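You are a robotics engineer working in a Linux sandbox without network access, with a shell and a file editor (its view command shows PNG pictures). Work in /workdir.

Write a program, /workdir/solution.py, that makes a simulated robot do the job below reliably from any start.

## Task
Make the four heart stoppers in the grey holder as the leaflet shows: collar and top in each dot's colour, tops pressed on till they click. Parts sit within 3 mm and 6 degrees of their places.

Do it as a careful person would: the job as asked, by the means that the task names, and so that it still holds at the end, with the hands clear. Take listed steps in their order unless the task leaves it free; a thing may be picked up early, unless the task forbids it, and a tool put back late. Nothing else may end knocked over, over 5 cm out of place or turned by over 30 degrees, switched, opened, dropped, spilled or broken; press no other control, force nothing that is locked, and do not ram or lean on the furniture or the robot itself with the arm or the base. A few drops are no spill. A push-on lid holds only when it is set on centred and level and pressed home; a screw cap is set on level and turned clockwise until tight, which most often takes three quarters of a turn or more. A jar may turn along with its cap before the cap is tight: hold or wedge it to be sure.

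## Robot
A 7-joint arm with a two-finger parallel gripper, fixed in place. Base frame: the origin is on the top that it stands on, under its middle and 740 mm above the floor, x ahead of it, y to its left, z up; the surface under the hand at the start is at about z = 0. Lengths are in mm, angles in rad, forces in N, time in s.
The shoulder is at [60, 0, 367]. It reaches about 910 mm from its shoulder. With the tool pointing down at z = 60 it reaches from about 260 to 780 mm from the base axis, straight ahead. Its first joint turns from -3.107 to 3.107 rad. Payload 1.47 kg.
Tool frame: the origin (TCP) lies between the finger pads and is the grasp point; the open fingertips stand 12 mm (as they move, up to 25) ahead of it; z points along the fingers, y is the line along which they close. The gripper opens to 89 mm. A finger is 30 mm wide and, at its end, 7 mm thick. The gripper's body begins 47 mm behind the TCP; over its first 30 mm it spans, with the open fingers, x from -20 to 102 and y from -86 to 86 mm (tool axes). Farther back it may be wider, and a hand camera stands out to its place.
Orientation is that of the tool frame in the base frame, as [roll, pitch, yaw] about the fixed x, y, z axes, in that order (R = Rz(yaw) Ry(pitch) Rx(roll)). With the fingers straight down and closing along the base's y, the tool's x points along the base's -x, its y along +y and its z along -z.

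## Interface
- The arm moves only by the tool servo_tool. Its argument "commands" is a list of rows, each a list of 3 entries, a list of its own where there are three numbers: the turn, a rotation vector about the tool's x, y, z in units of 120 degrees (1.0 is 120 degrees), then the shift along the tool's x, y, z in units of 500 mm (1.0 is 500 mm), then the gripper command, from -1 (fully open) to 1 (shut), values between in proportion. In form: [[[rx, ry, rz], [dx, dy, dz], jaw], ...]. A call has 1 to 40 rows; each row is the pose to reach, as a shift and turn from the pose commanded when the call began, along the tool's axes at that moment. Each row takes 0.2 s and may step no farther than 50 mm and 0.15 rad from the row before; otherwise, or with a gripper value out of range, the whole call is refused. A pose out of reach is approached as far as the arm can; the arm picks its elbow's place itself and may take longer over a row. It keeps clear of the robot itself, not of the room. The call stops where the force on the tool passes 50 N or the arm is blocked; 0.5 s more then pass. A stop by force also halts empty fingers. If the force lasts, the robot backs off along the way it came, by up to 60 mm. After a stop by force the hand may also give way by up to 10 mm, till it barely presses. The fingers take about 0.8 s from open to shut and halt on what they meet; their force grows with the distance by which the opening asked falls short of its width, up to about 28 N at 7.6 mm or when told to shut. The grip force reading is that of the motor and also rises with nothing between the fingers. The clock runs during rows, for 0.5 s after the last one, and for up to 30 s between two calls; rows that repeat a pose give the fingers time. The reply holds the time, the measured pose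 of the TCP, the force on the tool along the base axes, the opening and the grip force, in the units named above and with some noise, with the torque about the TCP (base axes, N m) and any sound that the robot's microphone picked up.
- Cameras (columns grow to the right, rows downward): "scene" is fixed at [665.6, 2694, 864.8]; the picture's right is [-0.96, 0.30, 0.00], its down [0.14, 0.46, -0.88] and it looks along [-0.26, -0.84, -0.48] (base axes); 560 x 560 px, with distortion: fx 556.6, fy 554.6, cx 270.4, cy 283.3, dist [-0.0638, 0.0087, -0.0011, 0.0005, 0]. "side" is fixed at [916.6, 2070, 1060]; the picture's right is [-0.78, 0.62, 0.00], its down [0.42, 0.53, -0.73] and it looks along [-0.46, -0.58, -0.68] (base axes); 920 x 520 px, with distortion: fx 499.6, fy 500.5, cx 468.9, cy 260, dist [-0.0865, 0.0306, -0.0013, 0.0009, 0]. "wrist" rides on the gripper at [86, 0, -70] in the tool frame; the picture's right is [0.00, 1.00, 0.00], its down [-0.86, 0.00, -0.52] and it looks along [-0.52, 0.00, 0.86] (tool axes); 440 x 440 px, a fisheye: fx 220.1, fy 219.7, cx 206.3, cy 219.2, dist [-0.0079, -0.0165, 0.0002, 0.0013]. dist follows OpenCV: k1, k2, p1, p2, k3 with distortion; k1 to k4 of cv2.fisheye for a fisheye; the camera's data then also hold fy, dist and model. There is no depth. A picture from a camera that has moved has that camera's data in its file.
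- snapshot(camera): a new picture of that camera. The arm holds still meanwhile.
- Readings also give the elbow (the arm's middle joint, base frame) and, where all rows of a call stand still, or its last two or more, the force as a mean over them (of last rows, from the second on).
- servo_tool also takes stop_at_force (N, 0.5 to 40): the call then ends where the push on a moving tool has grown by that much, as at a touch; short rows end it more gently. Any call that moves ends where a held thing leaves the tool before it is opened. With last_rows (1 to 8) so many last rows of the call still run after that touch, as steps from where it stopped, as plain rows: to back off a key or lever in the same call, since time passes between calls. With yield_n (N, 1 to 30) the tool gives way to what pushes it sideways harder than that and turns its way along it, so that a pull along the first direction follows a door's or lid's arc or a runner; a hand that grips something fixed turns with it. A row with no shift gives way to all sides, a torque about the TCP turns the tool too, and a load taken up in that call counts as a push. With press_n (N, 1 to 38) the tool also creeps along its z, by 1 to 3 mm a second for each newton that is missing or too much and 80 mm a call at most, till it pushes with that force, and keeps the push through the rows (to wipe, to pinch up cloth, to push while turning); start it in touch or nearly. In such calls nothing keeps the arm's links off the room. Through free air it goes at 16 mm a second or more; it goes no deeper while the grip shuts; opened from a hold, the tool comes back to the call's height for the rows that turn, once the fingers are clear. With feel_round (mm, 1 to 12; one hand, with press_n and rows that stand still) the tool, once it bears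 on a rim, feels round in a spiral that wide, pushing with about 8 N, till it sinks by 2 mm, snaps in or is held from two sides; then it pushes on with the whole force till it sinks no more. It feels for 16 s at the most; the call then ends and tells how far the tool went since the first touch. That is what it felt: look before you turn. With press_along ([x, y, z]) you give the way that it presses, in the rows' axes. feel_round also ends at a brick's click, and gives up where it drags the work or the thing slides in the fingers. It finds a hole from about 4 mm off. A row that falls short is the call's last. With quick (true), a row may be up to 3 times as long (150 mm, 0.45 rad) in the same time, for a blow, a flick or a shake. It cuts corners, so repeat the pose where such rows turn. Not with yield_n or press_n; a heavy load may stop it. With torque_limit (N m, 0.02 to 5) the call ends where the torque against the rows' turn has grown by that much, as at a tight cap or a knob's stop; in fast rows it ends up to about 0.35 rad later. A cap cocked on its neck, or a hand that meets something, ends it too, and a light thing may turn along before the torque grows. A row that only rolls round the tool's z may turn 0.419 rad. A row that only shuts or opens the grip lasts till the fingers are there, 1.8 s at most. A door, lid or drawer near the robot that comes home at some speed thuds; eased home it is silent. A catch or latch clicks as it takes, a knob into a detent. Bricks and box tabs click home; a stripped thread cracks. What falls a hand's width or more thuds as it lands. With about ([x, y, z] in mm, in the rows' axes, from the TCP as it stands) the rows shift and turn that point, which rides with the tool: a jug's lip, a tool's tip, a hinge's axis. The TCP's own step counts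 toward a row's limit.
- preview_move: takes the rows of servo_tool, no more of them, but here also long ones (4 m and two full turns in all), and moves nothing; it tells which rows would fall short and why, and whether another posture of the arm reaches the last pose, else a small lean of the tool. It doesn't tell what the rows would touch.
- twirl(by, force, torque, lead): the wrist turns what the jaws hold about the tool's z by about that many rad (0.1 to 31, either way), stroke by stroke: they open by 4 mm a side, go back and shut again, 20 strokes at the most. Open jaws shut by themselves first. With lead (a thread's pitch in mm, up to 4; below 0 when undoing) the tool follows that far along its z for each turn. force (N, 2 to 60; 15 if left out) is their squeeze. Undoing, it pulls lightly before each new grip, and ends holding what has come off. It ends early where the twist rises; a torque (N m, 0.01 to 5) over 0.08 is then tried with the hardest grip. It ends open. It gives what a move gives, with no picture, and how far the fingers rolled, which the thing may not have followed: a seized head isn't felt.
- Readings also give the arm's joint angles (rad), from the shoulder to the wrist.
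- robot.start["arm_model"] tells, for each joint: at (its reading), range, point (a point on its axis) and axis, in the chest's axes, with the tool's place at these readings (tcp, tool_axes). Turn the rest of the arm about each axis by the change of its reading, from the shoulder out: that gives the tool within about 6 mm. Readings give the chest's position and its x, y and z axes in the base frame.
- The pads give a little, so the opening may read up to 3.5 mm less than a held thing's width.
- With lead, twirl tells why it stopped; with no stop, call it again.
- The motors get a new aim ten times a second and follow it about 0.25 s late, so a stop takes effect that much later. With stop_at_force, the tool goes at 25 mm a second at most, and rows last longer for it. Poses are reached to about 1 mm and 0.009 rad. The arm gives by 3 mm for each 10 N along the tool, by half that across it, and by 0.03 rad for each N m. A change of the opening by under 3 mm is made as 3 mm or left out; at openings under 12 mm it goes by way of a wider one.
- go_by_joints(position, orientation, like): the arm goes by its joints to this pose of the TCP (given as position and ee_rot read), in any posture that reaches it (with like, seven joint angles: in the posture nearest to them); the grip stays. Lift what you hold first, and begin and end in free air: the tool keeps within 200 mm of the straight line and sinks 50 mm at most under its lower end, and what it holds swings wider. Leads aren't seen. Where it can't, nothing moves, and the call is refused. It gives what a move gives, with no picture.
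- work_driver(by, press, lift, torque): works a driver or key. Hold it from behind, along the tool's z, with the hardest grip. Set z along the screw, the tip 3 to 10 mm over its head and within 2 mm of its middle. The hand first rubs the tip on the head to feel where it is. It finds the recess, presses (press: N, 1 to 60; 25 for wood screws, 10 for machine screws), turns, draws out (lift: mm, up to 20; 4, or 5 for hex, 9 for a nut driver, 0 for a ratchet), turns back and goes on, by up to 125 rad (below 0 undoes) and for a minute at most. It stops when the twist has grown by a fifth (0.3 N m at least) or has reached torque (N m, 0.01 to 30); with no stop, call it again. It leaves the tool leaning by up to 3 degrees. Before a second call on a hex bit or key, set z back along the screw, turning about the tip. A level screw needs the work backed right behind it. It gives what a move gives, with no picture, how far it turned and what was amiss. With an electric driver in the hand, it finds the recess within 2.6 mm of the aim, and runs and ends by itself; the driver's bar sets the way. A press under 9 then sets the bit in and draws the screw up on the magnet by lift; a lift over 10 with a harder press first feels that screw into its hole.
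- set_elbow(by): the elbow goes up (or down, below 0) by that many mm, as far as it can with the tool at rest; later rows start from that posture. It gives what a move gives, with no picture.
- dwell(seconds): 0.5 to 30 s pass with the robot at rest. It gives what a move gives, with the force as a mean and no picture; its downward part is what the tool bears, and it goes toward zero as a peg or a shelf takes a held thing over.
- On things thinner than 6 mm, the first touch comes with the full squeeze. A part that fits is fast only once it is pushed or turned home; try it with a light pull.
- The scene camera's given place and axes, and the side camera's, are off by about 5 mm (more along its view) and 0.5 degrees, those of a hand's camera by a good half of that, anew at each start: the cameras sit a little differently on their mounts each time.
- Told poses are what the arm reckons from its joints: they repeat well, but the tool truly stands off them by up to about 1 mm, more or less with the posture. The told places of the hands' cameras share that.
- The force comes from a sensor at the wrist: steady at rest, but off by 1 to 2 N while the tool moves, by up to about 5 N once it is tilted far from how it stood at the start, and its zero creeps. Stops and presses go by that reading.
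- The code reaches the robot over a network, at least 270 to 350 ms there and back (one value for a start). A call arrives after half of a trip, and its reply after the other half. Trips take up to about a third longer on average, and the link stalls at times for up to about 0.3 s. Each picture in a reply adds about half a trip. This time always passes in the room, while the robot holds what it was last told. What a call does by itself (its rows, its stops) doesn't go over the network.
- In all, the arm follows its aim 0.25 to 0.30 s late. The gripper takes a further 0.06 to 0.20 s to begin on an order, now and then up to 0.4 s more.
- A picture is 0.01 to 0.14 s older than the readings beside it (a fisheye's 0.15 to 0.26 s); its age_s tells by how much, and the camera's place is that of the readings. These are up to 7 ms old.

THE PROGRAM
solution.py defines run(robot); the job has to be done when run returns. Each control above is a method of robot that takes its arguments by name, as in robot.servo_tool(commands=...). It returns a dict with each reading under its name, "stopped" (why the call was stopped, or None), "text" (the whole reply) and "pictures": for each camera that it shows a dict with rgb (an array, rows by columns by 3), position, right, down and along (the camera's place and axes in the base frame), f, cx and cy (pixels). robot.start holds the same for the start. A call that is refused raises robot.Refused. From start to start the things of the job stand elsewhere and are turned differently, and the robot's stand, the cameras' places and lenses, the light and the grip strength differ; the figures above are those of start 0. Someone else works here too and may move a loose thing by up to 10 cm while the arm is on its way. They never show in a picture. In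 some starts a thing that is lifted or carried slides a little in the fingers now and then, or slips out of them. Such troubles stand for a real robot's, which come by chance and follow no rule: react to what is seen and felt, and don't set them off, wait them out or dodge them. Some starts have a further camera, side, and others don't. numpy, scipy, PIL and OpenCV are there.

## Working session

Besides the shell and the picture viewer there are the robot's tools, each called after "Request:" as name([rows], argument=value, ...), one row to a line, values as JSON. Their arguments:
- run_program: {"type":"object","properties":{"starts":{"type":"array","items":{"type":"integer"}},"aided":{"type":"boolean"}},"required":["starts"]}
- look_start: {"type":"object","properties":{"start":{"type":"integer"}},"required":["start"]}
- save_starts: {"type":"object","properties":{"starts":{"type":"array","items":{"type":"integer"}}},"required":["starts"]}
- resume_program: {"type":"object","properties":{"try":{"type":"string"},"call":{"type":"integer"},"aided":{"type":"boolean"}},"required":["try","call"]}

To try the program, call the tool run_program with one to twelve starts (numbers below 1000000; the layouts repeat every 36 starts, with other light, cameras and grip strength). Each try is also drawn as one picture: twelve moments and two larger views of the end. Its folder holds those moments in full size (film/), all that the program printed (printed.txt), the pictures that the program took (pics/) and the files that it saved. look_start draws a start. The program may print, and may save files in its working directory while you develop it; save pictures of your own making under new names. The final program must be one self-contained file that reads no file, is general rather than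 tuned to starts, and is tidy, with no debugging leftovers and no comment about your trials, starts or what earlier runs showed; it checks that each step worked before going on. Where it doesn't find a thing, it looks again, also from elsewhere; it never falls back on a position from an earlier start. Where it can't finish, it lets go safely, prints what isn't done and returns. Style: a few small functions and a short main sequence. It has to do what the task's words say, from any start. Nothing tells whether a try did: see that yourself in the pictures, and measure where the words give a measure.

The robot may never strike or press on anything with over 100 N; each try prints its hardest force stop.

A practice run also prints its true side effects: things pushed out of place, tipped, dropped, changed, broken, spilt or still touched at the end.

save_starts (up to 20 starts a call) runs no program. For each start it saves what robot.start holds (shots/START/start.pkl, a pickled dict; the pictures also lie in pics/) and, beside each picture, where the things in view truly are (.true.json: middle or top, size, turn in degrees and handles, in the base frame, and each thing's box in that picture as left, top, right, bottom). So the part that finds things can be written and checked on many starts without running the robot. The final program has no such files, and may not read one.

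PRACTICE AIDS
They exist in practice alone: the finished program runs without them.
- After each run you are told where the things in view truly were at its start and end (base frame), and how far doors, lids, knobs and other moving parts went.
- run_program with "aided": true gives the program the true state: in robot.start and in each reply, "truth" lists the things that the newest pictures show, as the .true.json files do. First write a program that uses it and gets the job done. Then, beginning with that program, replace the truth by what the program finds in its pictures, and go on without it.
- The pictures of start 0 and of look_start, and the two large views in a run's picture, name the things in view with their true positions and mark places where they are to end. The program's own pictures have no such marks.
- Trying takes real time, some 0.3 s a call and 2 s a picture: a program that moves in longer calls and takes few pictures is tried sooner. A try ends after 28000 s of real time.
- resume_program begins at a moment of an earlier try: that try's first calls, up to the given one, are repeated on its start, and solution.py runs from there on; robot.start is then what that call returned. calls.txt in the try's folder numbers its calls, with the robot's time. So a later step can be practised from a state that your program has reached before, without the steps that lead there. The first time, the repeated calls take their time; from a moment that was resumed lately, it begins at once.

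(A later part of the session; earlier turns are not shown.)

```bash
cd /workdir; cat build.sh; wc src/*.py dev.py; cat src/p1.py src/p2.py
```

```text
#!/bin/bash
# build.sh [dev]
cd /workdir; cat src/p[1-8].py > solution.py; [ "$1" = dev ] && cat dev.py >> solution.py; python -m py_compile solution.py && wc -l solution.py
  169   827  6830 src/p1.py
   76   564  4314 src/p2.py
  128   880  6246 src/p3.py
  231  1537 12764 src/p4.py
  102   850  6310 src/p5.py
   84   489  4611 src/p6.py
  157  1008  8509 src/p7.py
  231  1197 10157 src/p8.py
   74   632  5298 dev.py
 1252  7984 65039 total
"""Makes the four heart stoppers in the grey holder: stoppers, then collars, then tops.

Lengths are in mm, poses are 4 x 4 matrices in the base frame, and most functions take whole arrays of them.
"""
import copy
import itertools
from dataclasses import dataclass, replace

import cv2
import numpy as np
from numpy.linalg import inv, norm
from scipy import ndimage
from scipy.optimize import least_squares
from scipy.spatial import ConvexHull
from scipy.spatial.transform import Rotation

X, Y, Z = np.eye(3)
COLOURS = ("red", "yellow", "teal", "purple")


class Setback(Exception):
    """A step did not work; it may be tried again."""


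# ---------------------------------------------------------------- poses

def shift(vector):
    vector = np.asarray(vector, float)
    pose = np.tile(np.eye(4), vector.shape[:-1] + (1, 1))
    pose[..., :3, 3] = vector
    return pose


def turn(vector, degrees=1.0):
    """The turn about a unit vector by so many degrees, or by a rotation vector given in degrees."""
    vector = np.multiply.outer(np.radians(degrees), vector)
    pose = shift(0 * vector)
    pose[..., :3, :3] = Rotation.from_rotvec(vector.reshape(-1, 3)).as_matrix().reshape(vector.shape + (3,))
    return pose


def moved(pose, points):
    return points @ pose[..., :3, :3].swapaxes(-1, -2) + pose[..., None, :3, 3]


def where(pose):
    return pose[..., :3, 3]


def bearing(vector):
    return np.degrees(np.arctan2(vector[..., 1], vector[..., 0]))


def lean(pose):
    """How many degrees the z axis of a pose is off the vertical."""
    return np.degrees(np.arccos(np.clip(pose[..., 2, 2], -1, 1)))


def grid(*axes):
    return np.array(list(itertools.product(*axes)), float)


DOWN = turn(Y, 180)


# ---------------------------------------------------------------- shapes of things

WAYS = np.array([way / norm(way) for way in grid(*[range(-2, 3)] * 3) if abs(way).max() == 2])


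class Solid:
    """A convex piece of a thing, with the look that it has in a picture and its edges cut into short strokes."""

    def __init__(self, look, *points):
        self.look, self.points = look, np.vstack(points)
        self.reach = (self.points @ WAYS.T).max(0)
        self.low, self.high = self.points.min(0), self.points.max(0)
        hull, strokes, sides = ConvexHull(self.points), [], []
        self.planes, length = hull.equations, max(6, norm(self.high - self.low) / 25)
        for face, corner in itertools.product(range(len(self.planes)), range(3)):
            planes = self.planes[[face, hull.neighbors[face, corner]]]
            start, end = self.points[np.sort(np.delete(hull.simplices[face], corner))]
            if np.cross(planes[0, :3], planes[1, :3]) @ (end - start) > 1e-6:
                cuts = np.linspace(start, end, int(norm(end - start) / length) + 2)
                strokes += zip(cuts, cuts[1:])
                sides += [planes] * (len(cuts) - 1)
        self.strokes, self.sides = np.array(strokes), np.array(sides)
        self.sharp = (self.sides[:, 0, :3] * self.sides[:, 1, :3]).sum(1) < 0.5


def box(x, y, z):
    return grid(x, y, z)


def rod(radius, z, x=0, y=0):
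    return np.vstack([moved(shift([x, y, level]) @ turn(Z, np.arange(0, 360, 18)), radius * X[None])[:, 0] for level in z])


HOLES = grid([-93, -31, 31, 93], [6], [40])
DOTS = grid([-93, -31, 31, 93], [-23], [40])
LOBES = [moved(turn(X, 90), rod(14.5, (-9, 9), x, 34.5)) for x in (-9.5, 9.5)]
SHAPES = {
    "stopper": [Solid("steel", rod(13, (34, 48))), Solid("steel", rod(4, (48, 72))),
                Solid("dark", rod(7.3, [11]), rod(9.5, [28])), Solid(None, rod(5, [0]), rod(9.5, [34]))],
    "collar": [Solid("own", rod(15, (0, 12)))],
    "top": [Solid("own", *LOBES, box((-9.5, 9.5), (-9, 9), [14])), Solid("neck", rod(11, (0, 14))), Solid("dark", rod(4, (0, 0.1)))],
    "holder": [Solid("plain", box((-126, 126), (-37, 37), (0, 40))), Solid("grey", box((-126, 126), (-37, 37), (39.9, 40))),
               *[Solid("dark", rod(10, (39.9, 40), x, y)) for x, y, _ in HOLES],
               *[Solid("any", rod(7.5, (39.9, 40), x, y)) for x, y, _ in DOTS]],
    "block": [Solid("wood", box((-50, 50), (-54, 54), (0, 38))),
              *[Solid("dark", rod(10.5, (37.9, 38), x, y)) for x, y in grid((-29, 29), (-32, 32))]],
    "board": [Solid("wood", box((-64, 64), (-70, 70), (0, 16))),
              *[Solid(None, rod(3.5, (16, 27), x, y)) for x, y in grid((-41, 41), (-46, 46))]],
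    "leaflet": [Solid("grey", box((-210, 210), (0, 1), [0]), box((-210, 210), (135, 136), [265])),
                Solid(None, box((-213, 213), (-3, 190), [0]), box((-213, 213), (132, 190), [270])),
                *[Solid(None, box(x, (0, 190), [0]), box(x, (130, 190), [270])) for x in ((-2000, -520), (520, 2000))],
                Solid(None, box((-2000, 2000), (195, 500), (0, 1500)))],
    "clutter": [Solid(None, rod(50, (0, 45)))],
    "stand": [Solid("plain", box((-135, 137), (-127, 212), (70, 100))), Solid("plain", rod(100, (0, 70), 0, 40)),
              Solid("plain", rod(68, (100, 430), 60)), Solid(None, rod(30, (100, 1200), -100, 172))],
}
MIDDLE = {"stopper": 41, "collar": 6, "top": 24.5, "holder": 20, "block": 19, "board": 8, "leaflet": 0, "clutter": 0, "stand": 0}
SEAT_HEIGHT = {"stopper": 6, "collar": 54, "top": 66}


@dataclass(eq=False)
class Thing:
    """Its pose is that of the middle of its underside, with z up as it stands when in use."""
    kind: str
    colour: str
    pose: np.ndarray
    slot: int = None
    sureness: float = 0
    shown: float = 0

    def __str__(self):
        return f"{self.colour} {self.kind}" if self.colour else self.kind

    @property
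    def middle(self):
        return where(self.pose @ shift(MIDDLE[self.kind] * Z))

    @property
    def balls(self):
        """Points all over it, as balls of no size."""
        points = moved(self.pose, np.vstack([solid.points[::3] for solid in SHAPES[self.kind]]))
        return np.column_stack([points, np.zeros(len(points))])

    @property
    def upright(self):
        return lean(self.pose) < 30


def clearance(balls, things, enough=30):
    """The least gap between the things and each set of balls (x, y, z, radius)."""
    flat = balls.reshape(-1, 4)
    gaps = np.full(len(flat), float(enough))
    for thing in things:
        local = moved(inv(thing.pose), flat[:, :3])
        for solid in SHAPES[thing.kind]:
            outside = np.maximum(solid.low - local, local - solid.high)
            near = np.flatnonzero((outside < flat[:, 3:] + enough).all(1))
            gaps[near] = np.minimum(gaps[near], (local[near] @ WAYS.T - solid.reach).max(1) - flat[near, 3])
    return gaps.reshape(balls.shape[:-1]).min(-1)


def moved_balls(pose, balls):
    centres = moved(pose, balls[:, :3])
    return np.concatenate([centres, np.broadcast_to(balls[:, 3:], centres.shape[:-1] + (1,))], -1)


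# ---------------------------------------------------------------- the arm

SHOULDER, CAMERA = np.array([60.0, 0, 0]), np.array([86.0, 0, -70])
HAND = np.vstack([grid([0], (-22, 22), (-102, -128), [42]), grid([0], [0], (-170, -205, -240, -275), [52]),
                  [[0, 0, -62, 16], [84, 0, -72, 25], [55, 0, -95, 30]]])


def fingertip(gap):
    """How far the fingertips stand ahead of the TCP at an opening."""
    return np.sqrt(55 ** 2 - (gap / 2 - 9) ** 2) - 30.1


def finger_balls(gap):
    """Points on the two fingers and balls round their knuckles, in the tool frame."""
    profile = [(0, 0), (7, 0), (13.5, 12), (13.5, 25), (13.5, 37), (0, 12), (0, 25)]
    balls = [(x, out, back, 0) for x in np.linspace(-15, 15, 5) for out, back in profile]
    balls += [(x, out, back, 15) for x in (-5, 5) for out, back in [(12, 50), (26, 62), (30 - gap / 4, 88)]]
    balls = np.array(balls) * [1, 1, -1, 1] + [0, gap / 2, fingertip(gap), 0]
    return np.vstack([balls, balls * [1, -1, 1, 1]])


class Kinematics:
    """Tool poses from joint angles and back, from the arm's own model."""

    def __init__(self, start):
        model, chest = start["arm_model"], shift(start["chest position"])
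        chest[:3, :3] = np.transpose(start["chest axes"])
        self.zero = np.array(model["at"])
        self.low, self.high = (np.array(model["range"]) + [0.1, -0.1]).T
        self.points = moved(chest, np.array(model["point"]))
        self.axes = np.array(model["axis"]) @ chest[:3, :3].T
        self.axes /= norm(self.axes, axis=1, keepdims=True)
        self.twists = np.zeros((7, 4, 4))
        self.twists[:, :3, :3] = np.cross(np.eye(3), self.axes[:, None])
        self.twists[:, :3, 3] = np.cross(self.points, self.axes)
        self.tool = chest @ shift(model["tcp"])
        self.tool[:3, :3] = Rotation.from_matrix(chest[:3, :3] @ np.transpose(model["tool_axes"])).as_matrix()

    def forward(self, joints):
        """The tool's poses, and a point on and the direction of each joint's axis."""
        pose, points, axes = np.eye(4), [], []
        for angle, twist, point, axis in zip((joints - self.zero).T[..., None, None], self.twists, self.points, self.axes):
            pose = pose @ (np.eye(4) + np.sin(angle) * twist + (1 - np.cos(angle)) * (twist @ twist))
            points.append(pose[:, :3, :3] @ point + where(pose))
            axes.append(pose[:, :3, :3] @ axis)
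        return pose @ self.tool, np.stack(points, 1), np.stack(axes, 1)

    def seed(self, goals, roll):
        """Elbow-up postures to start a search from, with the forearm rolled by so much."""
        joints = np.tile([0, 0.4, 0, 2.0, roll, 0.7, 0], (len(goals), 1))
        joints[:, 0] = np.radians(bearing(where(goals @ shift(-240 * Z)) - SHOULDER))
        rest = inv(self.forward(joints)[0]) @ goals
        joints[:, 6] = np.arctan2(rest[:, 1, 0] - rest[:, 0, 1], rest[:, 0, 0] + rest[:, 1, 1])
        return joints

    def inverse(self, goals, joints, steps=25):
        """Joint angles for the goals near the given ones, and whether they reach them."""
        for step in range(steps):
            pose, points, axes = self.forward(joints)
            rest = Rotation.from_matrix(goals[:, :3, :3] @ pose[:, :3, :3].swapaxes(1, 2)).as_rotvec()
            error = np.hstack([(where(goals) - where(pose)) / 250, rest])
            slopes = np.concatenate([np.cross(axes, where(pose)[:, None] - points) / 250, axes], 2)
            pull = -joints * [0, 0, 0.3, 0, 0.02, 0, 0.02] * (step < steps - 8)
            wanted = error - np.einsum("nji,nj->ni", slopes, pull)
            change = pull + (slopes @ np.linalg.solve(slopes.swapaxes(1, 2) @ slopes + 1e-3 * np.eye(6), wanted[..., None]))[..., 0]
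            joints = np.clip(joints + change / np.maximum(1, 2 * abs(change).max(1, keepdims=True)), self.low, self.high)
        return joints, norm(error, axis=1) < 0.005

    def balls(self, joints):
        """Balls round the wrist joint, the forearm and the elbow."""
        _, points, axes = self.forward(joints)
        wrist, elbow = points[:, 5], points[:, 3]
        centres = [wrist + side * axes[:, 5] for side in (-30, 30)] + [wrist - back * axes[:, 4] for back in (60, 120, 190)] + [elbow]
        return np.concatenate([np.stack(centres, 1), np.full((len(joints), 6, 1), 60)], 2)
```

```bash
cd /workdir; cat src/p3.py src/p4.py
```

```text
# ---------------------------------------------------------------- choosing grips and ways

SPINS = turn(Z, np.arange(0, 360, 15))
FLIPS = turn(Z, np.array([0, 180]))
HOVER = 95


def tool_in_grip(tilt, low, width):
    """The tool's pose for jaws that close along y on a line rising from the origin, their lowest corner at z = low."""
    side = 1 if tilt >= 0 else -1
    corner = [side * max(15 - abs(tilt) / 3, -10), 0, low]
    return shift(corner) @ DOWN @ turn(Y, tilt) @ shift([15 * side, 0, -fingertip(width)])


def grips(part):
    """The ways to hold a part: tool poses in its frame, its widths there, costs, and the turns that leave it alike."""
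    if part.upright:
        base, width = {"stopper": (33.5, 26), "collar": (0, 30), "top": (19, 18)}[part.kind]
        lines, spins = [(shift(base * Z), width, 0)], FLIPS if part.kind == "top" else SPINS
        lines += [(shift(22 * Z) @ turn(Z, 90), 48, 3)] * (part.kind == "top")
    elif part.kind == "top":
        flat = turn(X, -90 * np.sign(part.pose[2, 1])) @ shift(-9 * Z) @ turn(Z, 90)
        lines = [(shift(z * Z) @ flat @ flip, 48, abs(z - 34.5) / 10) for z in (29.5, 34.5, 39.5) for flip in FLIPS]
        lines, spins = lines + [(shift(24.5 * Z) @ flat @ turn(Z, 90) @ flip, 49, 0) for flip in FLIPS], FLIPS[:1]
    else:
        radius = 13 if part.kind == "stopper" else 15
        flat = shift(MIDDLE[part.kind] * Z) @ turn(Z, bearing(part.pose[2, :2])) @ turn(Y, 90) @ shift(-radius * Z)
        lines, spins = [(flat @ flip, 2 * radius, 0) for flip in FLIPS], FLIPS[:1]
    lows = (1.5, 5) if part.kind != "collar" else (1.5, 3)
    found = [(line @ tool_in_grip(tilt, low, width), width, cost + (low - 1.5) / 8)
             for line, width, cost in lines for tilt in range(-70, 71, 10) for low in lows]
    return *map(np.array, zip(*found)), spins


def way_back(poses, rise):
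    """The poses drawn back from a grip: 15 mm straight up, then on along the tool, but steeply."""
    back = -poses[..., :3, 2] * [1, 1, 0]
    back = back / np.maximum(1, norm(back, axis=-1, keepdims=True) / 0.6) + Z
    return shift(min(rise, 15) * Z + max(rise - 15, 0) * back) @ poses


def straight_up(poses, rise):
    return shift(rise * Z) @ poses


def crowding(gap):
    return np.where(gap > 0, 6 * np.exp(-np.maximum(gap, 0) / 4), np.inf)


def postures(arm, poses, above, things):
    """The best posture for each pose that leads on to the one above it: its cost, and its joint angles up there."""
    model, count = arm.model, len(poses)
    seeds = np.vstack([model.seed(poses, roll) for roll in (0, -1.6, 1.6)])
    joints, reached = model.inverse(np.tile(poses, (3, 1, 1)), seeds)
    upper, reached_above = model.inverse(np.tile(above, (3, 1, 1)), joints, steps=10)
    balls = model.balls(joints)
    gap = np.minimum(clearance(balls, things), (balls[..., 2] - balls[..., 3]).min(1))
    slack = np.minimum(np.minimum(joints, upper) - model.low, model.high - np.maximum(joints, upper)).min(1)
    cost = crowding(gap) + 2 * np.exp(-slack / 0.12) + 2 * np.exp(-joints[:, 3] / 0.4) + abs(joints[:, 2]) / 2
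    cost += abs(upper - joints).max(1) ** 2 + abs(joints[:, 4]) / 8 + abs(upper - arm.joints).max(1) / 10
    best = np.where(reached & reached_above, cost, np.inf).reshape(3, count)
    pick = best.argmin(0) * count + np.arange(count)
    return best.min(0), upper[pick]


def rate(arm, poses, gap, things, way, cargo=None):
    """How hard it is to come to tool poses along a way and go back with any cargo: costs, and joint angles up there."""
    balls = np.vstack([finger_balls(gap), HAND])
    cost, joints = lean(poses @ DOWN) / 30, np.zeros((len(poses), 7))
    cost[moved_balls(poses, balls).dot([0, 0, 1, -1]).min(1) < 0.5] = np.inf
    least = np.full(len(poses), np.inf)
    for rise, spare in ((0, 5), (6, 0), (18, 0), (40, 0), (65, 0), (HOVER, 0)):
        live = np.isfinite(cost)
        raised = way(poses[live], rise)
        gaps = clearance(moved_balls(raised, balls), things)
        if cargo and rise > 15:
            gaps = np.minimum(gaps, clearance(moved_balls(raised @ inv(poses[live]), cargo.balls), things) + 4)
        least[live] = np.minimum(least[live], gaps + spare)
        cost[np.flatnonzero(live)[gaps < 0]] = np.inf
    cost += crowding(least)
    live = np.isfinite(cost)
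    if live.any():
        extra, joints[live] = postures(arm, poses[live], way(poses[live], HOVER), things)
        cost[live] += extra
    return cost, joints


@dataclass
class Grip:
    cost: float
    hold: np.ndarray
    width: float
    opening: float
    joints: np.ndarray


def choose_grip(arm, part, goals, goal_costs, things):
    """The best grip on a part with which it can also be put at one of the goal poses, or None."""
    holds, widths, costs, spins = grips(part)
    others = [thing for thing in things if thing is not part]
    found = []
    for width, (play, extra) in itertools.product(np.unique(widths), [(18, 0), (10, 1)]):
        styles = np.flatnonzero(widths == width)
        poses = (part.pose @ spins[:, None] @ holds[styles]).reshape(-1, 4, 4)
        cost, joints = rate(arm, poses, width + play, others, way_back, part)
        for column, style in enumerate(styles):
            best = cost[column::len(styles)].argmin()
            index = best * len(styles) + column
            found.append((style, Grip(cost[index] + costs[style] + extra, spins[best] @ holds[style], width, width + play, joints[index])))
    best, placing = None, {}
    for style, grip in sorted(found, key=lambda entry: entry[1].cost):
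        if not grip.cost < (best.cost if best else np.inf):
            break
        if style not in placing:
            placing[style] = choose_goal(arm, holds[style], grip.width, goals, goal_costs, others)[0]
        grip.cost += placing[style]
        if grip.cost < (best.cost if best else np.inf):
            best = grip
    return best


def choose_goal(arm, hold, width, goals, goal_costs, things):
    """The best of the goal poses for a part held so: its cost, its number, and the joint angles above it."""
    cost, joints = rate(arm, goals @ hold, width + 10, things, straight_up)
    best = (cost + goal_costs).argmin()
    return cost[best] + goal_costs[best], best, joints[best]


# ---------------------------------------------------------------- pictures

def ramp(value, low, high):
    return np.clip((value - low) / (high - low), 0, 1).astype(np.float32)


def blur(picture, sigma):
    return cv2.GaussianBlur(picture, (0, 0), sigma)


def slopes(picture):
    return [cv2.Sobel(picture, cv2.CV_32F, *order, scale=1 / 8) for order in ((1, 0), (0, 1))]


def sample(picture, pixels):
    """A picture's values at any number of pixels, 0 outside it."""
    padded = np.resize(pixels.astype(np.float32), (len(pixels) // 1000 + 1, 1000, 2))
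    return cv2.remap(picture, padded, None, cv2.INTER_LINEAR).reshape((-1,) + picture.shape[2:])[:len(pixels)]


def looks(logs):
    """How much each pixel has each look, 0 to 1, by its colour against that of the table."""
    red, green, blue = blur(logs, 0.6).transpose(2, 0, 1)
    u, v, light = red - green, green - blue, logs.mean(2)
    plain = (abs(u - 0.07) < 0.13) & (abs(v - 0.2) < 0.2) & (light > 3.8)
    u, v, light = u - np.median(u[plain]), v - np.median(v[plain]), light - np.median(light[plain])

    def wedge(first, last):
        first, last = np.radians([first, last])
        return np.minimum(v * np.cos(first) - u * np.sin(first), u * np.sin(last) - v * np.cos(last))

    maps = {"red": ramp(wedge(-42, 55), 0.06, 0.25), "yellow": ramp(wedge(66, 150), 0.05, 0.2),
            "teal": ramp(wedge(130, 230), 0.1, 0.4), "purple": ramp(wedge(-98, -32), 0.04, 0.22),
            "wood": ramp(wedge(35, 74), 0.02, 0.06) * ramp(u, 0.5, 0.35), "grey": ramp(v + 0.3 * u, 0.15, -0.15),
            "dark": ramp(light, -0.6, -1.6) * ramp(np.hypot(u, v), 0.6, 0.3)}
    maps["neck"], maps["any"] = maps["wood"], np.maximum.reduce([maps[colour] for colour in COLOURS])
    maps["table"] = ramp(abs(u - 0.3 * v), 0.07, 0.04) * ramp(light, -1.2, -0.9)
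    return maps


def edges(logs):
    """The strength of the edge at each pixel, as a vector at twice its angle so that both of its senses agree."""
    across, down = slopes(blur(logs, 0.6))
    double = np.stack([(across ** 2 - down ** 2).mean(2), (2 * across * down).mean(2)], 2)
    strength = norm(double, axis=2, keepdims=True) ** 0.5 + 1e-6
    return double / strength / (strength + 0.05)


class View:
    """A picture of the hand camera, where it was taken from, and which of its pixels show the room."""

    def __init__(self, picture, tool, gap, mount):
        self.told, self.tool, self.gap, self.mount = shift(picture["position"]), tool, gap, mount
        self.told[:3, :3] = Rotation.from_matrix(np.transpose([picture[k] for k in ("right", "down", "along")])).as_matrix()
        self.focal, self.centre = np.array([picture["f"], picture["fy"]]), np.array([picture["cx"], picture["cy"]])
        self.warp = np.poly1d([*picture["dist"][::-1], 1])
        logs = np.log(picture["rgb"].astype(np.float32) + 6)
        self.maps, self.edges = looks(logs), edges(logs)
        self.maps["busy"] = norm(self.edges, axis=2)
        self.open = self.beside_hand(logs.shape[:2])

    @property
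    def pose(self):
        return self.told @ self.mount

    def project(self, points):
        """Pixels of points that are given in the camera's frame."""
        off = np.hypot(points[..., 0], points[..., 1]) + 1e-6
        angle = np.arctan2(off, points[..., 2])
        return points[..., :2] * (angle * self.warp(angle ** 2) / off)[..., None] * self.focal + self.centre

    def pixels(self, points):
        return self.project(moved(inv(self.pose), points))

    def scale(self, point):
        """About how many pixels a mm takes up at a point."""
        return self.focal[0] / norm(point - where(self.pose))

    def beside_hand(self, size):
        mask = cv2.circle(np.zeros(size, np.uint8), self.centre.astype(int), int(1.08 * self.focal[0]), 1, -1)
        mask[int(self.pixels(where(self.tool @ shift(-32 * Z))[None])[0, 1]):] = 0
        for finger in np.split(finger_balls(self.gap), 2):
            pixels = self.pixels(moved(self.tool, finger[:, :3])).astype(np.int32)
            cv2.fillConvexPoly(mask, cv2.convexHull(pixels[finger[:, 3] == 0]), 0)
            for pixel in pixels[finger[:, 3] > 0]:
                cv2.circle(mask, pixel, int(self.focal[0] / 6), 0, -1)
        return cv2.erode(mask, np.ones((7, 7), np.uint8))

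    def outline(self, solid, poses, creases=False):
        """The strokes of a solid that show at poses in the camera's frame: pose and stroke numbers, ends, senses."""
        eyes = inv(poses)[:, :, 3]
        first, second = eyes @ solid.sides[:, 0].T > 0, eyes @ solid.sides[:, 1].T > 0
        which, stroke = np.nonzero((first != second) | (first & solid.sharp & creases))
        ends = moved(poses, solid.strokes.reshape(-1, 3)).reshape(len(poses), -1, 2, 3)[which, stroke]
        return which, stroke, self.project(ends), first[which, stroke] * 1.0 - second[which, stroke]

    def unhidden(self, things, target=None):
        """The pixels that are free of the hand and of the things, or of those that may stand before a target point."""
        mask = np.ones_like(self.open)
        for thing in things:
            local = inv(self.pose) @ thing.pose
            for solid in SHAPES[thing.kind]:
                if solid.look is None:
                    continue
                if target is not None:
                    spot, eye = moved(inv(thing.pose), np.array([target, where(self.pose)])) @ WAYS.T - solid.reach
                    if ((spot > 0) & (eye > 0)).any():
                        continue
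                ends = self.outline(solid, local[None])[2]
                hub = self.project(moved(local, solid.points).mean(0))
                for stroke in ends[norm(ends - self.centre, axis=2).max(1) < 3 * self.focal[0]]:
                    cv2.fillConvexPoly(mask, np.vstack([stroke, hub]).round().astype(np.int32), 0)
        return (cv2.erode(mask, np.ones((3, 3), np.uint8)) * self.open).astype(np.float32)


# ---------------------------------------------------------------- fitting shapes to pictures

def exposed(solid, others, eye):
    """Which strokes of a solid the other solids of the same thing leave in sight of an eye."""
    middles = solid.strokes.mean(1)
    rays = (eye - middles) / norm(eye - middles, axis=1, keepdims=True)
    free = np.ones(len(middles), bool)
    for other in others:
        height, rate = middles @ other.planes[:, :3].T + other.planes[:, 3], rays @ other.planes[:, :3].T + 1e-9
        enter, leave = np.where(rate < 0, -height / rate, -1).max(1), np.where(rate > 0, -height / rate, 1e9).min(1)
        free &= leave - np.maximum(enter, 0) < 1.5
    return free


class Witness:
    """What one view says of poses of a thing: how many pixels of its outline it bears out, and how many it shows."""

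    def __init__(self, view, thing, things, reach):
        self.view, self.solids, self.scale = view, [solid for solid in SHAPES[thing.kind] if solid.look], view.scale(thing.middle)
        pixels = view.pixels(moved(thing.pose, np.vstack([solid.points for solid in self.solids])))
        pixels = pixels.clip(0, view.open.shape[::-1]), 8 + reach * self.scale
        self.corner, far = (pixels[0].min(0) - pixels[1]).clip(0).astype(int), (pixels[0].max(0) + pixels[1]).astype(int)
        window = np.s_[self.corner[1]:far[1], self.corner[0]:far[0]]
        self.mask = view.unhidden([other for other in things if other is not thing], thing.middle)[window]
        shades = {name: shade[window] for name, shade in view.maps.items()}
        shades["own"] = shades.get(thing.colour)
        if thing.kind == "top":
            marbled = np.maximum(shades["own"], shades["any"] * ramp(blur(shades["own"], 6 * self.scale), 0.02, 0.15))
            shades["own"] = cv2.morphologyEx(marbled, cv2.MORPH_CLOSE, np.ones((3, 3)))
        self.sharp = {look: np.dstack([*slopes(shades.get(look, 0 * self.mask)), view.edges[window] * EDGES.get(look, 0.4)]) * self.mask[..., None]
                      for look in {solid.look for solid in self.solids}}

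    def focus(self, pose, slack):
        """Gets ready for poses near this one that are off by about the slack."""
        sigma, eye = max(0.6, slack * self.scale), where(inv(pose) @ self.view.pose)
        gains = np.repeat([2.5 * np.hypot(sigma, 1), max(1, sigma) ** 0.5], 2).astype(np.float32)
        self.fields = {look: blur(field, sigma) * gains for look, field in self.sharp.items()}
        self.free = [exposed(solid, [other for other in self.solids if other is not solid], eye) for solid in self.solids]

    def __call__(self, poses):
        borne, seen = np.zeros((2, len(poses)))
        for solid, free in zip(self.solids, self.free):
            which, stroke, ends, sense = self.view.outline(solid, poses, solid.look in EDGES)
            middles, (x, y) = (ends[:, 0] + ends[:, 1]) / 2 - self.corner, (ends[:, 1] - ends[:, 0]).T * free[stroke]
            length, field = np.hypot(x, y) + 1e-6, sample(self.fields[solid.look], middles).T
            gain = sense * (y * field[0] - x * field[1]) + ((y * y - x * x) * field[2] - 2 * x * y * field[3]) / length
            borne += np.bincount(which, gain, len(poses))
            seen += np.bincount(which, length * sample(self.mask, middles), len(poses))
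        return np.array([borne, seen])


EDGES = {"steel": 2, "neck": 2, "own": 0.8}
DICE = np.random.default_rng(0)


def evolve(merit, crowd, spread, rounds, size=70, kept=10):
    """Breeds a crowd of parameter vectors toward high merit; gives the best few, the very best first."""
    for step in range(rounds):
        best = crowd[np.argsort(-merit(crowd))[:kept]]
        a, b, c = best[DICE.integers(len(best), size=(3, size))]
        crowd = np.vstack([best, a + (b - c) * DICE.choice([0, 0.6], (size, 1)) + DICE.normal(size=a.shape) * spread * 0.7 ** step])
    return best


def varied(thing, changes, axes):
    """The thing's pose changed about its middle, along and about the axes: shifts x, y, z, leans x, y, and a turn z."""
    pivot = shift(thing.middle - where(axes)) @ axes
    return pivot @ shift(changes[:, :3]) @ turn(Z, changes[:, 5]) @ turn(changes[:, 3:] * [1, 1, 0]) @ inv(pivot) @ thing.pose


def telling(views, thing, count):
    """The views that show the place of a thing best."""
    near = thing.middle + grid(*[(-1, 0, 1)] * 3) * (SHAPES[thing.kind][0].high[0] + 5)
    worth = np.array([sample(view.open, view.pixels(near)).mean() * view.scale(thing.middle) for view in views])
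    return [views[index] for index in np.argsort(-worth)[:count] if worth[index] > 0]


def fit(guess, views, things, span, axes=np.eye(4)):
    """The thing where the views bear it out best, within about a span of changes from a guess, and how sure that is."""
    span, size = np.array(span, float), norm(SHAPES[guess.kind][0].high - SHAPES[guess.kind][0].low)
    witnesses = [Witness(view, guess, things, 2 * span[:3].max() + size / 4) for view in views]

    def support(changes):
        poses = varied(guess, changes, axes)
        return sum((witness(inv(witness.view.pose) @ poses) for witness in witnesses), np.zeros((2, len(poses))))

    crowd, slack = np.vstack([np.zeros(6), DICE.uniform(-span, span, (150, 6))]), min(span[:3].max() / 4, size / 16)
    spread = np.minimum(span / 2, np.repeat([slack, np.degrees(4 * slack / size)], 3))
    for scale in (1, 0.4, 0.15):
        for witness in witnesses:
            witness.focus(varied(guess, crowd[:1], axes)[0], slack * scale)
        crowd = evolve(lambda changes: support(changes)[0], crowd, spread * scale, 2 + np.count_nonzero(span))
    borne, seen = support(crowd[:1])[:, 0]
    return replace(guess, pose=varied(guess, crowd[:1], axes)[0], sureness=borne / (seen + 50), shown=seen)


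TABLE = grid(range(-300, 1000, 4), range(-800, 900, 4), [0]).reshape(325, 425, 3)


def overhead(views, things, look, height):
    """A map of the table with the mean of a look over the views, for points at a height that no known thing hides."""
    total, points = np.zeros((TABLE[..., 0].size, 2)), TABLE.reshape(-1, 3) + height * Z
    for view in views:
        mask, far = view.unhidden(things), norm(points - where(view.pose), axis=1)
        near = far < 800
        total[near] += sample(np.dstack([view.maps[look] * mask, mask]), view.pixels(points[near])) * (400 / far[near, None]) ** 2
    return (total[:, 0] / (total[:, 1] + 0.15)).reshape(TABLE.shape[:2]).astype(np.float32)


def blobs(picture, radius, allowed, count):
    """The places of the strongest blobs of about a radius in a map of the table."""
    strength = blur(picture, radius / 6) - blur(picture, radius / 2.5)
    peaks = (strength == ndimage.maximum_filter(strength, int(radius / 2) + 1)) & (strength > 0.01) & allowed
    return TABLE[peaks][np.argsort(-strength[peaks])[:count]]
```

```bash
cd /workdir; cat src/p5.py src/p6.py
```

```text
# ---------------------------------------------------------------- finding things

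def votes(marks, allowed, count):
    """The poses on the table that gather most from marks: each a map, and the places on the thing where it counts."""
    best, angles = np.full(TABLE.shape[:2], -np.inf), np.zeros(TABLE.shape[:2])
    for angle in range(0, 360, 3):
        cells = [(picture, cell) for picture, places in marks for cell in (moved(turn(Z, angle), places) / 4).round().astype(int)]
        tally = sum(np.roll(picture, -cell[:2], (0, 1)) for picture, cell in cells)
        best, angles = np.maximum(best, tally), np.where(tally > best, angle, angles)
    peaks = (best == ndimage.maximum_filter(best, 25)) & allowed
    return (shift(TABLE[peaks]) @ turn(Z, angles[peaks]))[np.argsort(-best[peaks])[:count]]


def ranked(sought, guesses, views, things, count=4):
    """Things fitted from guesses (a pose and a span) to so many views each, the surest first."""
    guesses = [(replace(sought, pose=pose), span) for pose, span in guesses]
    found = [fit(guess, telling(views, guess, count), things, span) for guess, span in guesses]
    return sorted(found, key=lambda thing: -thing.sureness)


def find_holder(sought, views, things, allowed):
    """The holder, by the row of dark holes with a coloured dot beside each."""
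    dark, coloured = (overhead(views, things, look, 40) for look in ("dark", "any"))
    marks = [(np.clip(blur(picture, 1) - blur(picture, 4), 0, 0.3), places) for picture, places in ((dark, HOLES), (coloured, DOTS))]
    return ranked(sought, [(pose, (6, 6, 0, 0, 0, 3)) for pose in votes(marks, allowed, 2)], views, things)


def find_leaflet(sought, views, things, allowed):
    """The leaflet, by the straight step from table to paper along its foot and the print behind that."""
    grey, table, coloured = (overhead(views, things, look, 0) for look in ("grey", "table", "any"))
    paper = blur((grey - np.median(grey[table > 0.7])) * ramp(table, 0.4, 0.7), 1.5)
    printed, line = np.minimum(blur(coloured, 8), 0.05), np.arange(-200, 201, 25)
    marks = [(paper, grid(line, [12], [0])), (-paper, grid(line, [-12], [0])), (printed, grid(line, [90], [0]))]
    rough = ranked(sought, [(pose, (70, 70, 0, 0, 0, 5)) for pose in votes(marks, allowed, 5)], views, things, 8)
    return ranked(sought, [(leaflet.pose, (15, 15, 0, 0, 0, 2)) for leaflet in rough[:2]], views, things, 8)


def find_wood(sought, views, things, allowed):
    """The drilled block or the peg board, by wood just inside its rim and none just outside."""
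    size = SHAPES[sought.kind][0].high
    wood, rim = overhead(views, things, "wood", size[2]), np.array([way for way in grid(*[np.linspace(-1, 1, 5)] * 2, [0]) if abs(way).max() == 1])
    poses = votes([(wood, rim * (size - 8)), (-wood, rim * (size + 12))], allowed, 2)
    return ranked(sought, [(pose @ turn(Z, angle), (8, 8, 0, 0, 0, 6)) for pose in poses for angle in (0, 90)], views, things)


def find_tops(sought, views, things, allowed):
    """Tops that lie flat, lean or stand where there is a patch of their colour."""
    guesses, lying = [], turn(X, 93) @ shift(-31 * Z)
    for place in blobs(overhead(views, [thing for thing in things if thing.kind not in ("board", "collar")], sought.colour, 24), 24, allowed, 4):
        guesses += [(shift(place + 19 * Z) @ turn(Z, angle) @ lying, (9, 9, 10, 20, 20, 22)) for angle in range(0, 360, 45)]
        guesses += [(shift(place + 8 * Z) @ turn(Z, angle), (12, 12, 10, 0, 0, 30)) for angle in (0, 60, 120)]
    return ranked(sought, guesses, views, things)


def find_collars(sought, views, things, allowed):
    places = blobs(overhead(views, things, sought.colour, 8), 15, allowed, 3)
    return ranked(sought, [(shift(place), (8, 8, 0, 0, 0, 0)) for place in places], views, things)


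def find_stoppers(sought, views, things, allowed):
    """Stoppers that stand or lie where there are edges and black rings that no known thing accounts for."""
    guesses = [(shift(place), (12, 12, 0, 0, 0, 0)) for place in blobs(overhead(views, things, "busy", 36), 20, allowed, 30)]
    guesses += [(shift(place + 12 * Z) @ turn(Z, angle) @ turn(X, 77) @ shift(-30 * Z), (14, 14, 0, 0, 0, 45))
                for place in blobs(overhead(views, things, "busy", 14), 24, allowed, 14) for angle in range(0, 360, 90)]
    return ranked(sought, guesses, views, things, 5)


def dot_pixel(view, holder, place):
    """Where a view shows the middle of the coloured dot near a place on the holder; NaN unless it shows it whole."""
    disc = grid(*[np.arange(-14, 14.1, 0.5)] * 2, [0])
    disc = disc[norm(disc, axis=1) < 14]
    for _ in range(4):
        pixels = view.pixels(moved(holder.pose, place + disc))
        weights = sample(view.maps["any"], pixels) + 1e-6
        place = place + weights @ disc / weights.sum()
    whole = sample(view.open, pixels).min() > 0 and 0.15 < weights.mean() < 0.55 and norm(pixels - view.centre, axis=1).max() < 200
    return view.pixels(moved(holder.pose, place[None]))[0] if whole else np.full(2, np.nan)


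def calibrate(views, holder):
    """Corrects the camera's mount, and the holder's pose with it, from views of the dots from all sides."""
    def corrected(changes):
        return shift(changes[:3]) @ turn(changes[3:6]), holder.pose @ shift([*changes[6:8], 0]) @ turn(Z, changes[8])

    def misses(changes):
        mount, pose = corrected(changes)
        shown = [view.project(moved(inv(view.pose @ mount) @ pose, DOTS)) for view in views]
        return np.hstack([np.nan_to_num(shown - seen).ravel(), changes[:6] * np.repeat([0.04, 0.4], 3)])

    views = [view for view in views if norm(where(view.pose) - holder.middle) < 470]
    seen = np.array([[dot_pixel(view, holder, dot) for dot in DOTS] for view in views])
    result = least_squares(misses, np.zeros(9), loss="soft_l1", f_scale=0.2)
    mount, holder.pose = corrected(result.x)
    views[0].mount[:] = views[0].mount @ mount


def dot_colours(views, holder):
    """The colour of the dot at each hole."""
    amounts = {colour: sum(sample(view.maps[colour] * view.open, view.pixels(moved(holder.pose, DOTS))) for view in views) for colour in COLOURS}
    return max(itertools.permutations(COLOURS), key=lambda order: sum(amounts[colour][slot] for slot, colour in enumerate(order)))


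# ---------------------------------------------------------------- moving

RAISED = np.array([0, -0.1, 0, 2.2, 0, 0.85, 0])


class Arm:
    """The robot's controls in terms of poses. It keeps track of the pose last commanded and of the part in the hand."""

    def __init__(self, robot):
        self.robot, self.model, self.mount = robot, Kinematics(robot.start), np.eye(4)
        self.opening, self.load, self.grip = 89, None, None
        self.note(robot.start, None)

    def note(self, reply, aim):
        self.pose = shift(reply["position"])
        self.pose[:3, :3] = Rotation.from_euler("xyz", reply["ee_rot"]).as_matrix()
        self.joints, self.gap = np.array(reply["joint angles"]), reply["finger_gap"]
        self.stopped, self.clicked = bool(reply["stopped"]), "heard: snap" in reply["text"]
        self.aim = self.pose if self.stopped or aim is None else aim
        if self.load:
            self.load.pose = self.pose @ inv(self.grip.hold)
            if self.gap < 10:
                lost, self.load = self.load, None
                raise Setback(f"the {lost} left the fingers")

    def servo(self, poses, **options):
        steps = inv(self.aim) @ np.array(poses)
        turns = Rotation.from_matrix(steps[:, :3, :3]).as_rotvec(degrees=True) / 120
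        rows = [[rotation, offset, 1 - self.opening / 44.5] for rotation, offset in zip(turns.tolist(), (where(steps) / 500).tolist())]
        self.note(self.robot.servo_tool(commands=rows, **options), poses[-1])

    def move(self, *goals, step=20, touch=None):
        """Goes straight from goal to goal, so many mm a row; with touch, till it pushes with so many N."""
        poses = []
        for start, goal in zip((self.aim, *goals), goals):
            rest = inv(start) @ goal
            rotation = Rotation.from_matrix(rest[:3, :3]).as_rotvec(degrees=True)
            shares = np.linspace(0, 1, int(max(norm(where(rest)) / step, norm(rotation) / 5)) + 2)[1:, None]
            poses += list(start @ shift(shares * where(rest)) @ turn(shares * rotation))
        for some in np.array_split(np.array(poses + poses[-1:]), len(poses) // 40 + 1):
            self.servo(some, **({"stop_at_force": touch} if touch else {}))
            if self.stopped:
                break

    def jaws(self, opening):
        self.opening = float(np.clip(opening, 0, 89))
        self.servo([self.aim] * 3)

    def balls(self):
        """Balls round the hand and what it holds, in the tool frame."""
        held = [moved_balls(inv(self.pose), self.load.balls)] if self.load else []
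        return np.vstack([HAND, finger_balls(self.gap), *held])

    def route(self, joints, things):
        """Postures that lead to the given one, rising as far as it takes to pass everything."""
        ends, best = np.array([self.joints, joints]), (-np.inf,)
        raised = np.where([1, 0, 0, 0, 0, 0, 1], ends, RAISED)
        for share in (0, 0.15, 0.3, 0.5, 0.75, 1):
            corners = np.array([ends[0], *(ends + share * (raised - ends)), ends[1]])
            path = np.vstack([np.linspace(a, b, 30) for a, b in zip(corners, corners[1:])])
            balls = np.concatenate([moved_balls(self.model.forward(path)[0], self.balls()), self.model.balls(path)], 1)
            gaps = np.minimum(clearance(balls, things), (balls[..., 2] - balls[..., 3]).min(1) - 70)
            best = max(best, (min(gaps.min() + 3 - min(gaps[0], gaps[-1], 25), 0) - share / 100, corners), key=lambda entry: entry[0])
        legs = [np.linspace(a, b, int(abs(b - a)[:6].max() / 0.9) + 2)[1:] for a, b in zip(best[1], best[1][1:]) if abs(b - a).max() > 1e-3]
        return np.vstack([*legs, joints])[:-1]

    def travel(self, goal, joints, things):
        """Goes by the joints to a pose in a posture, past the things."""
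        postures = self.route(joints, [thing for thing in things if thing is not self.load])
        for pose, posture in zip([*self.model.forward(postures)[0][:-1], goal], [*postures[:-1], joints]):
            angles = Rotation.from_matrix(pose[:3, :3]).as_euler("xyz")
            try:
                reply = self.robot.go_by_joints(position=where(pose).tolist(), orientation=angles.tolist(), like=posture.tolist())
            except self.robot.Refused as refusal:
                raise Setback(f"a move was refused ({refusal})") from None
            self.note(reply, pose)
            if self.stopped:
                raise Setback("the arm was stopped on its way")

    def look(self):
        picture = self.robot.snapshot(camera="wrist")["pictures"]["wrist"]
        return View(picture, self.pose, self.gap, self.mount)
```

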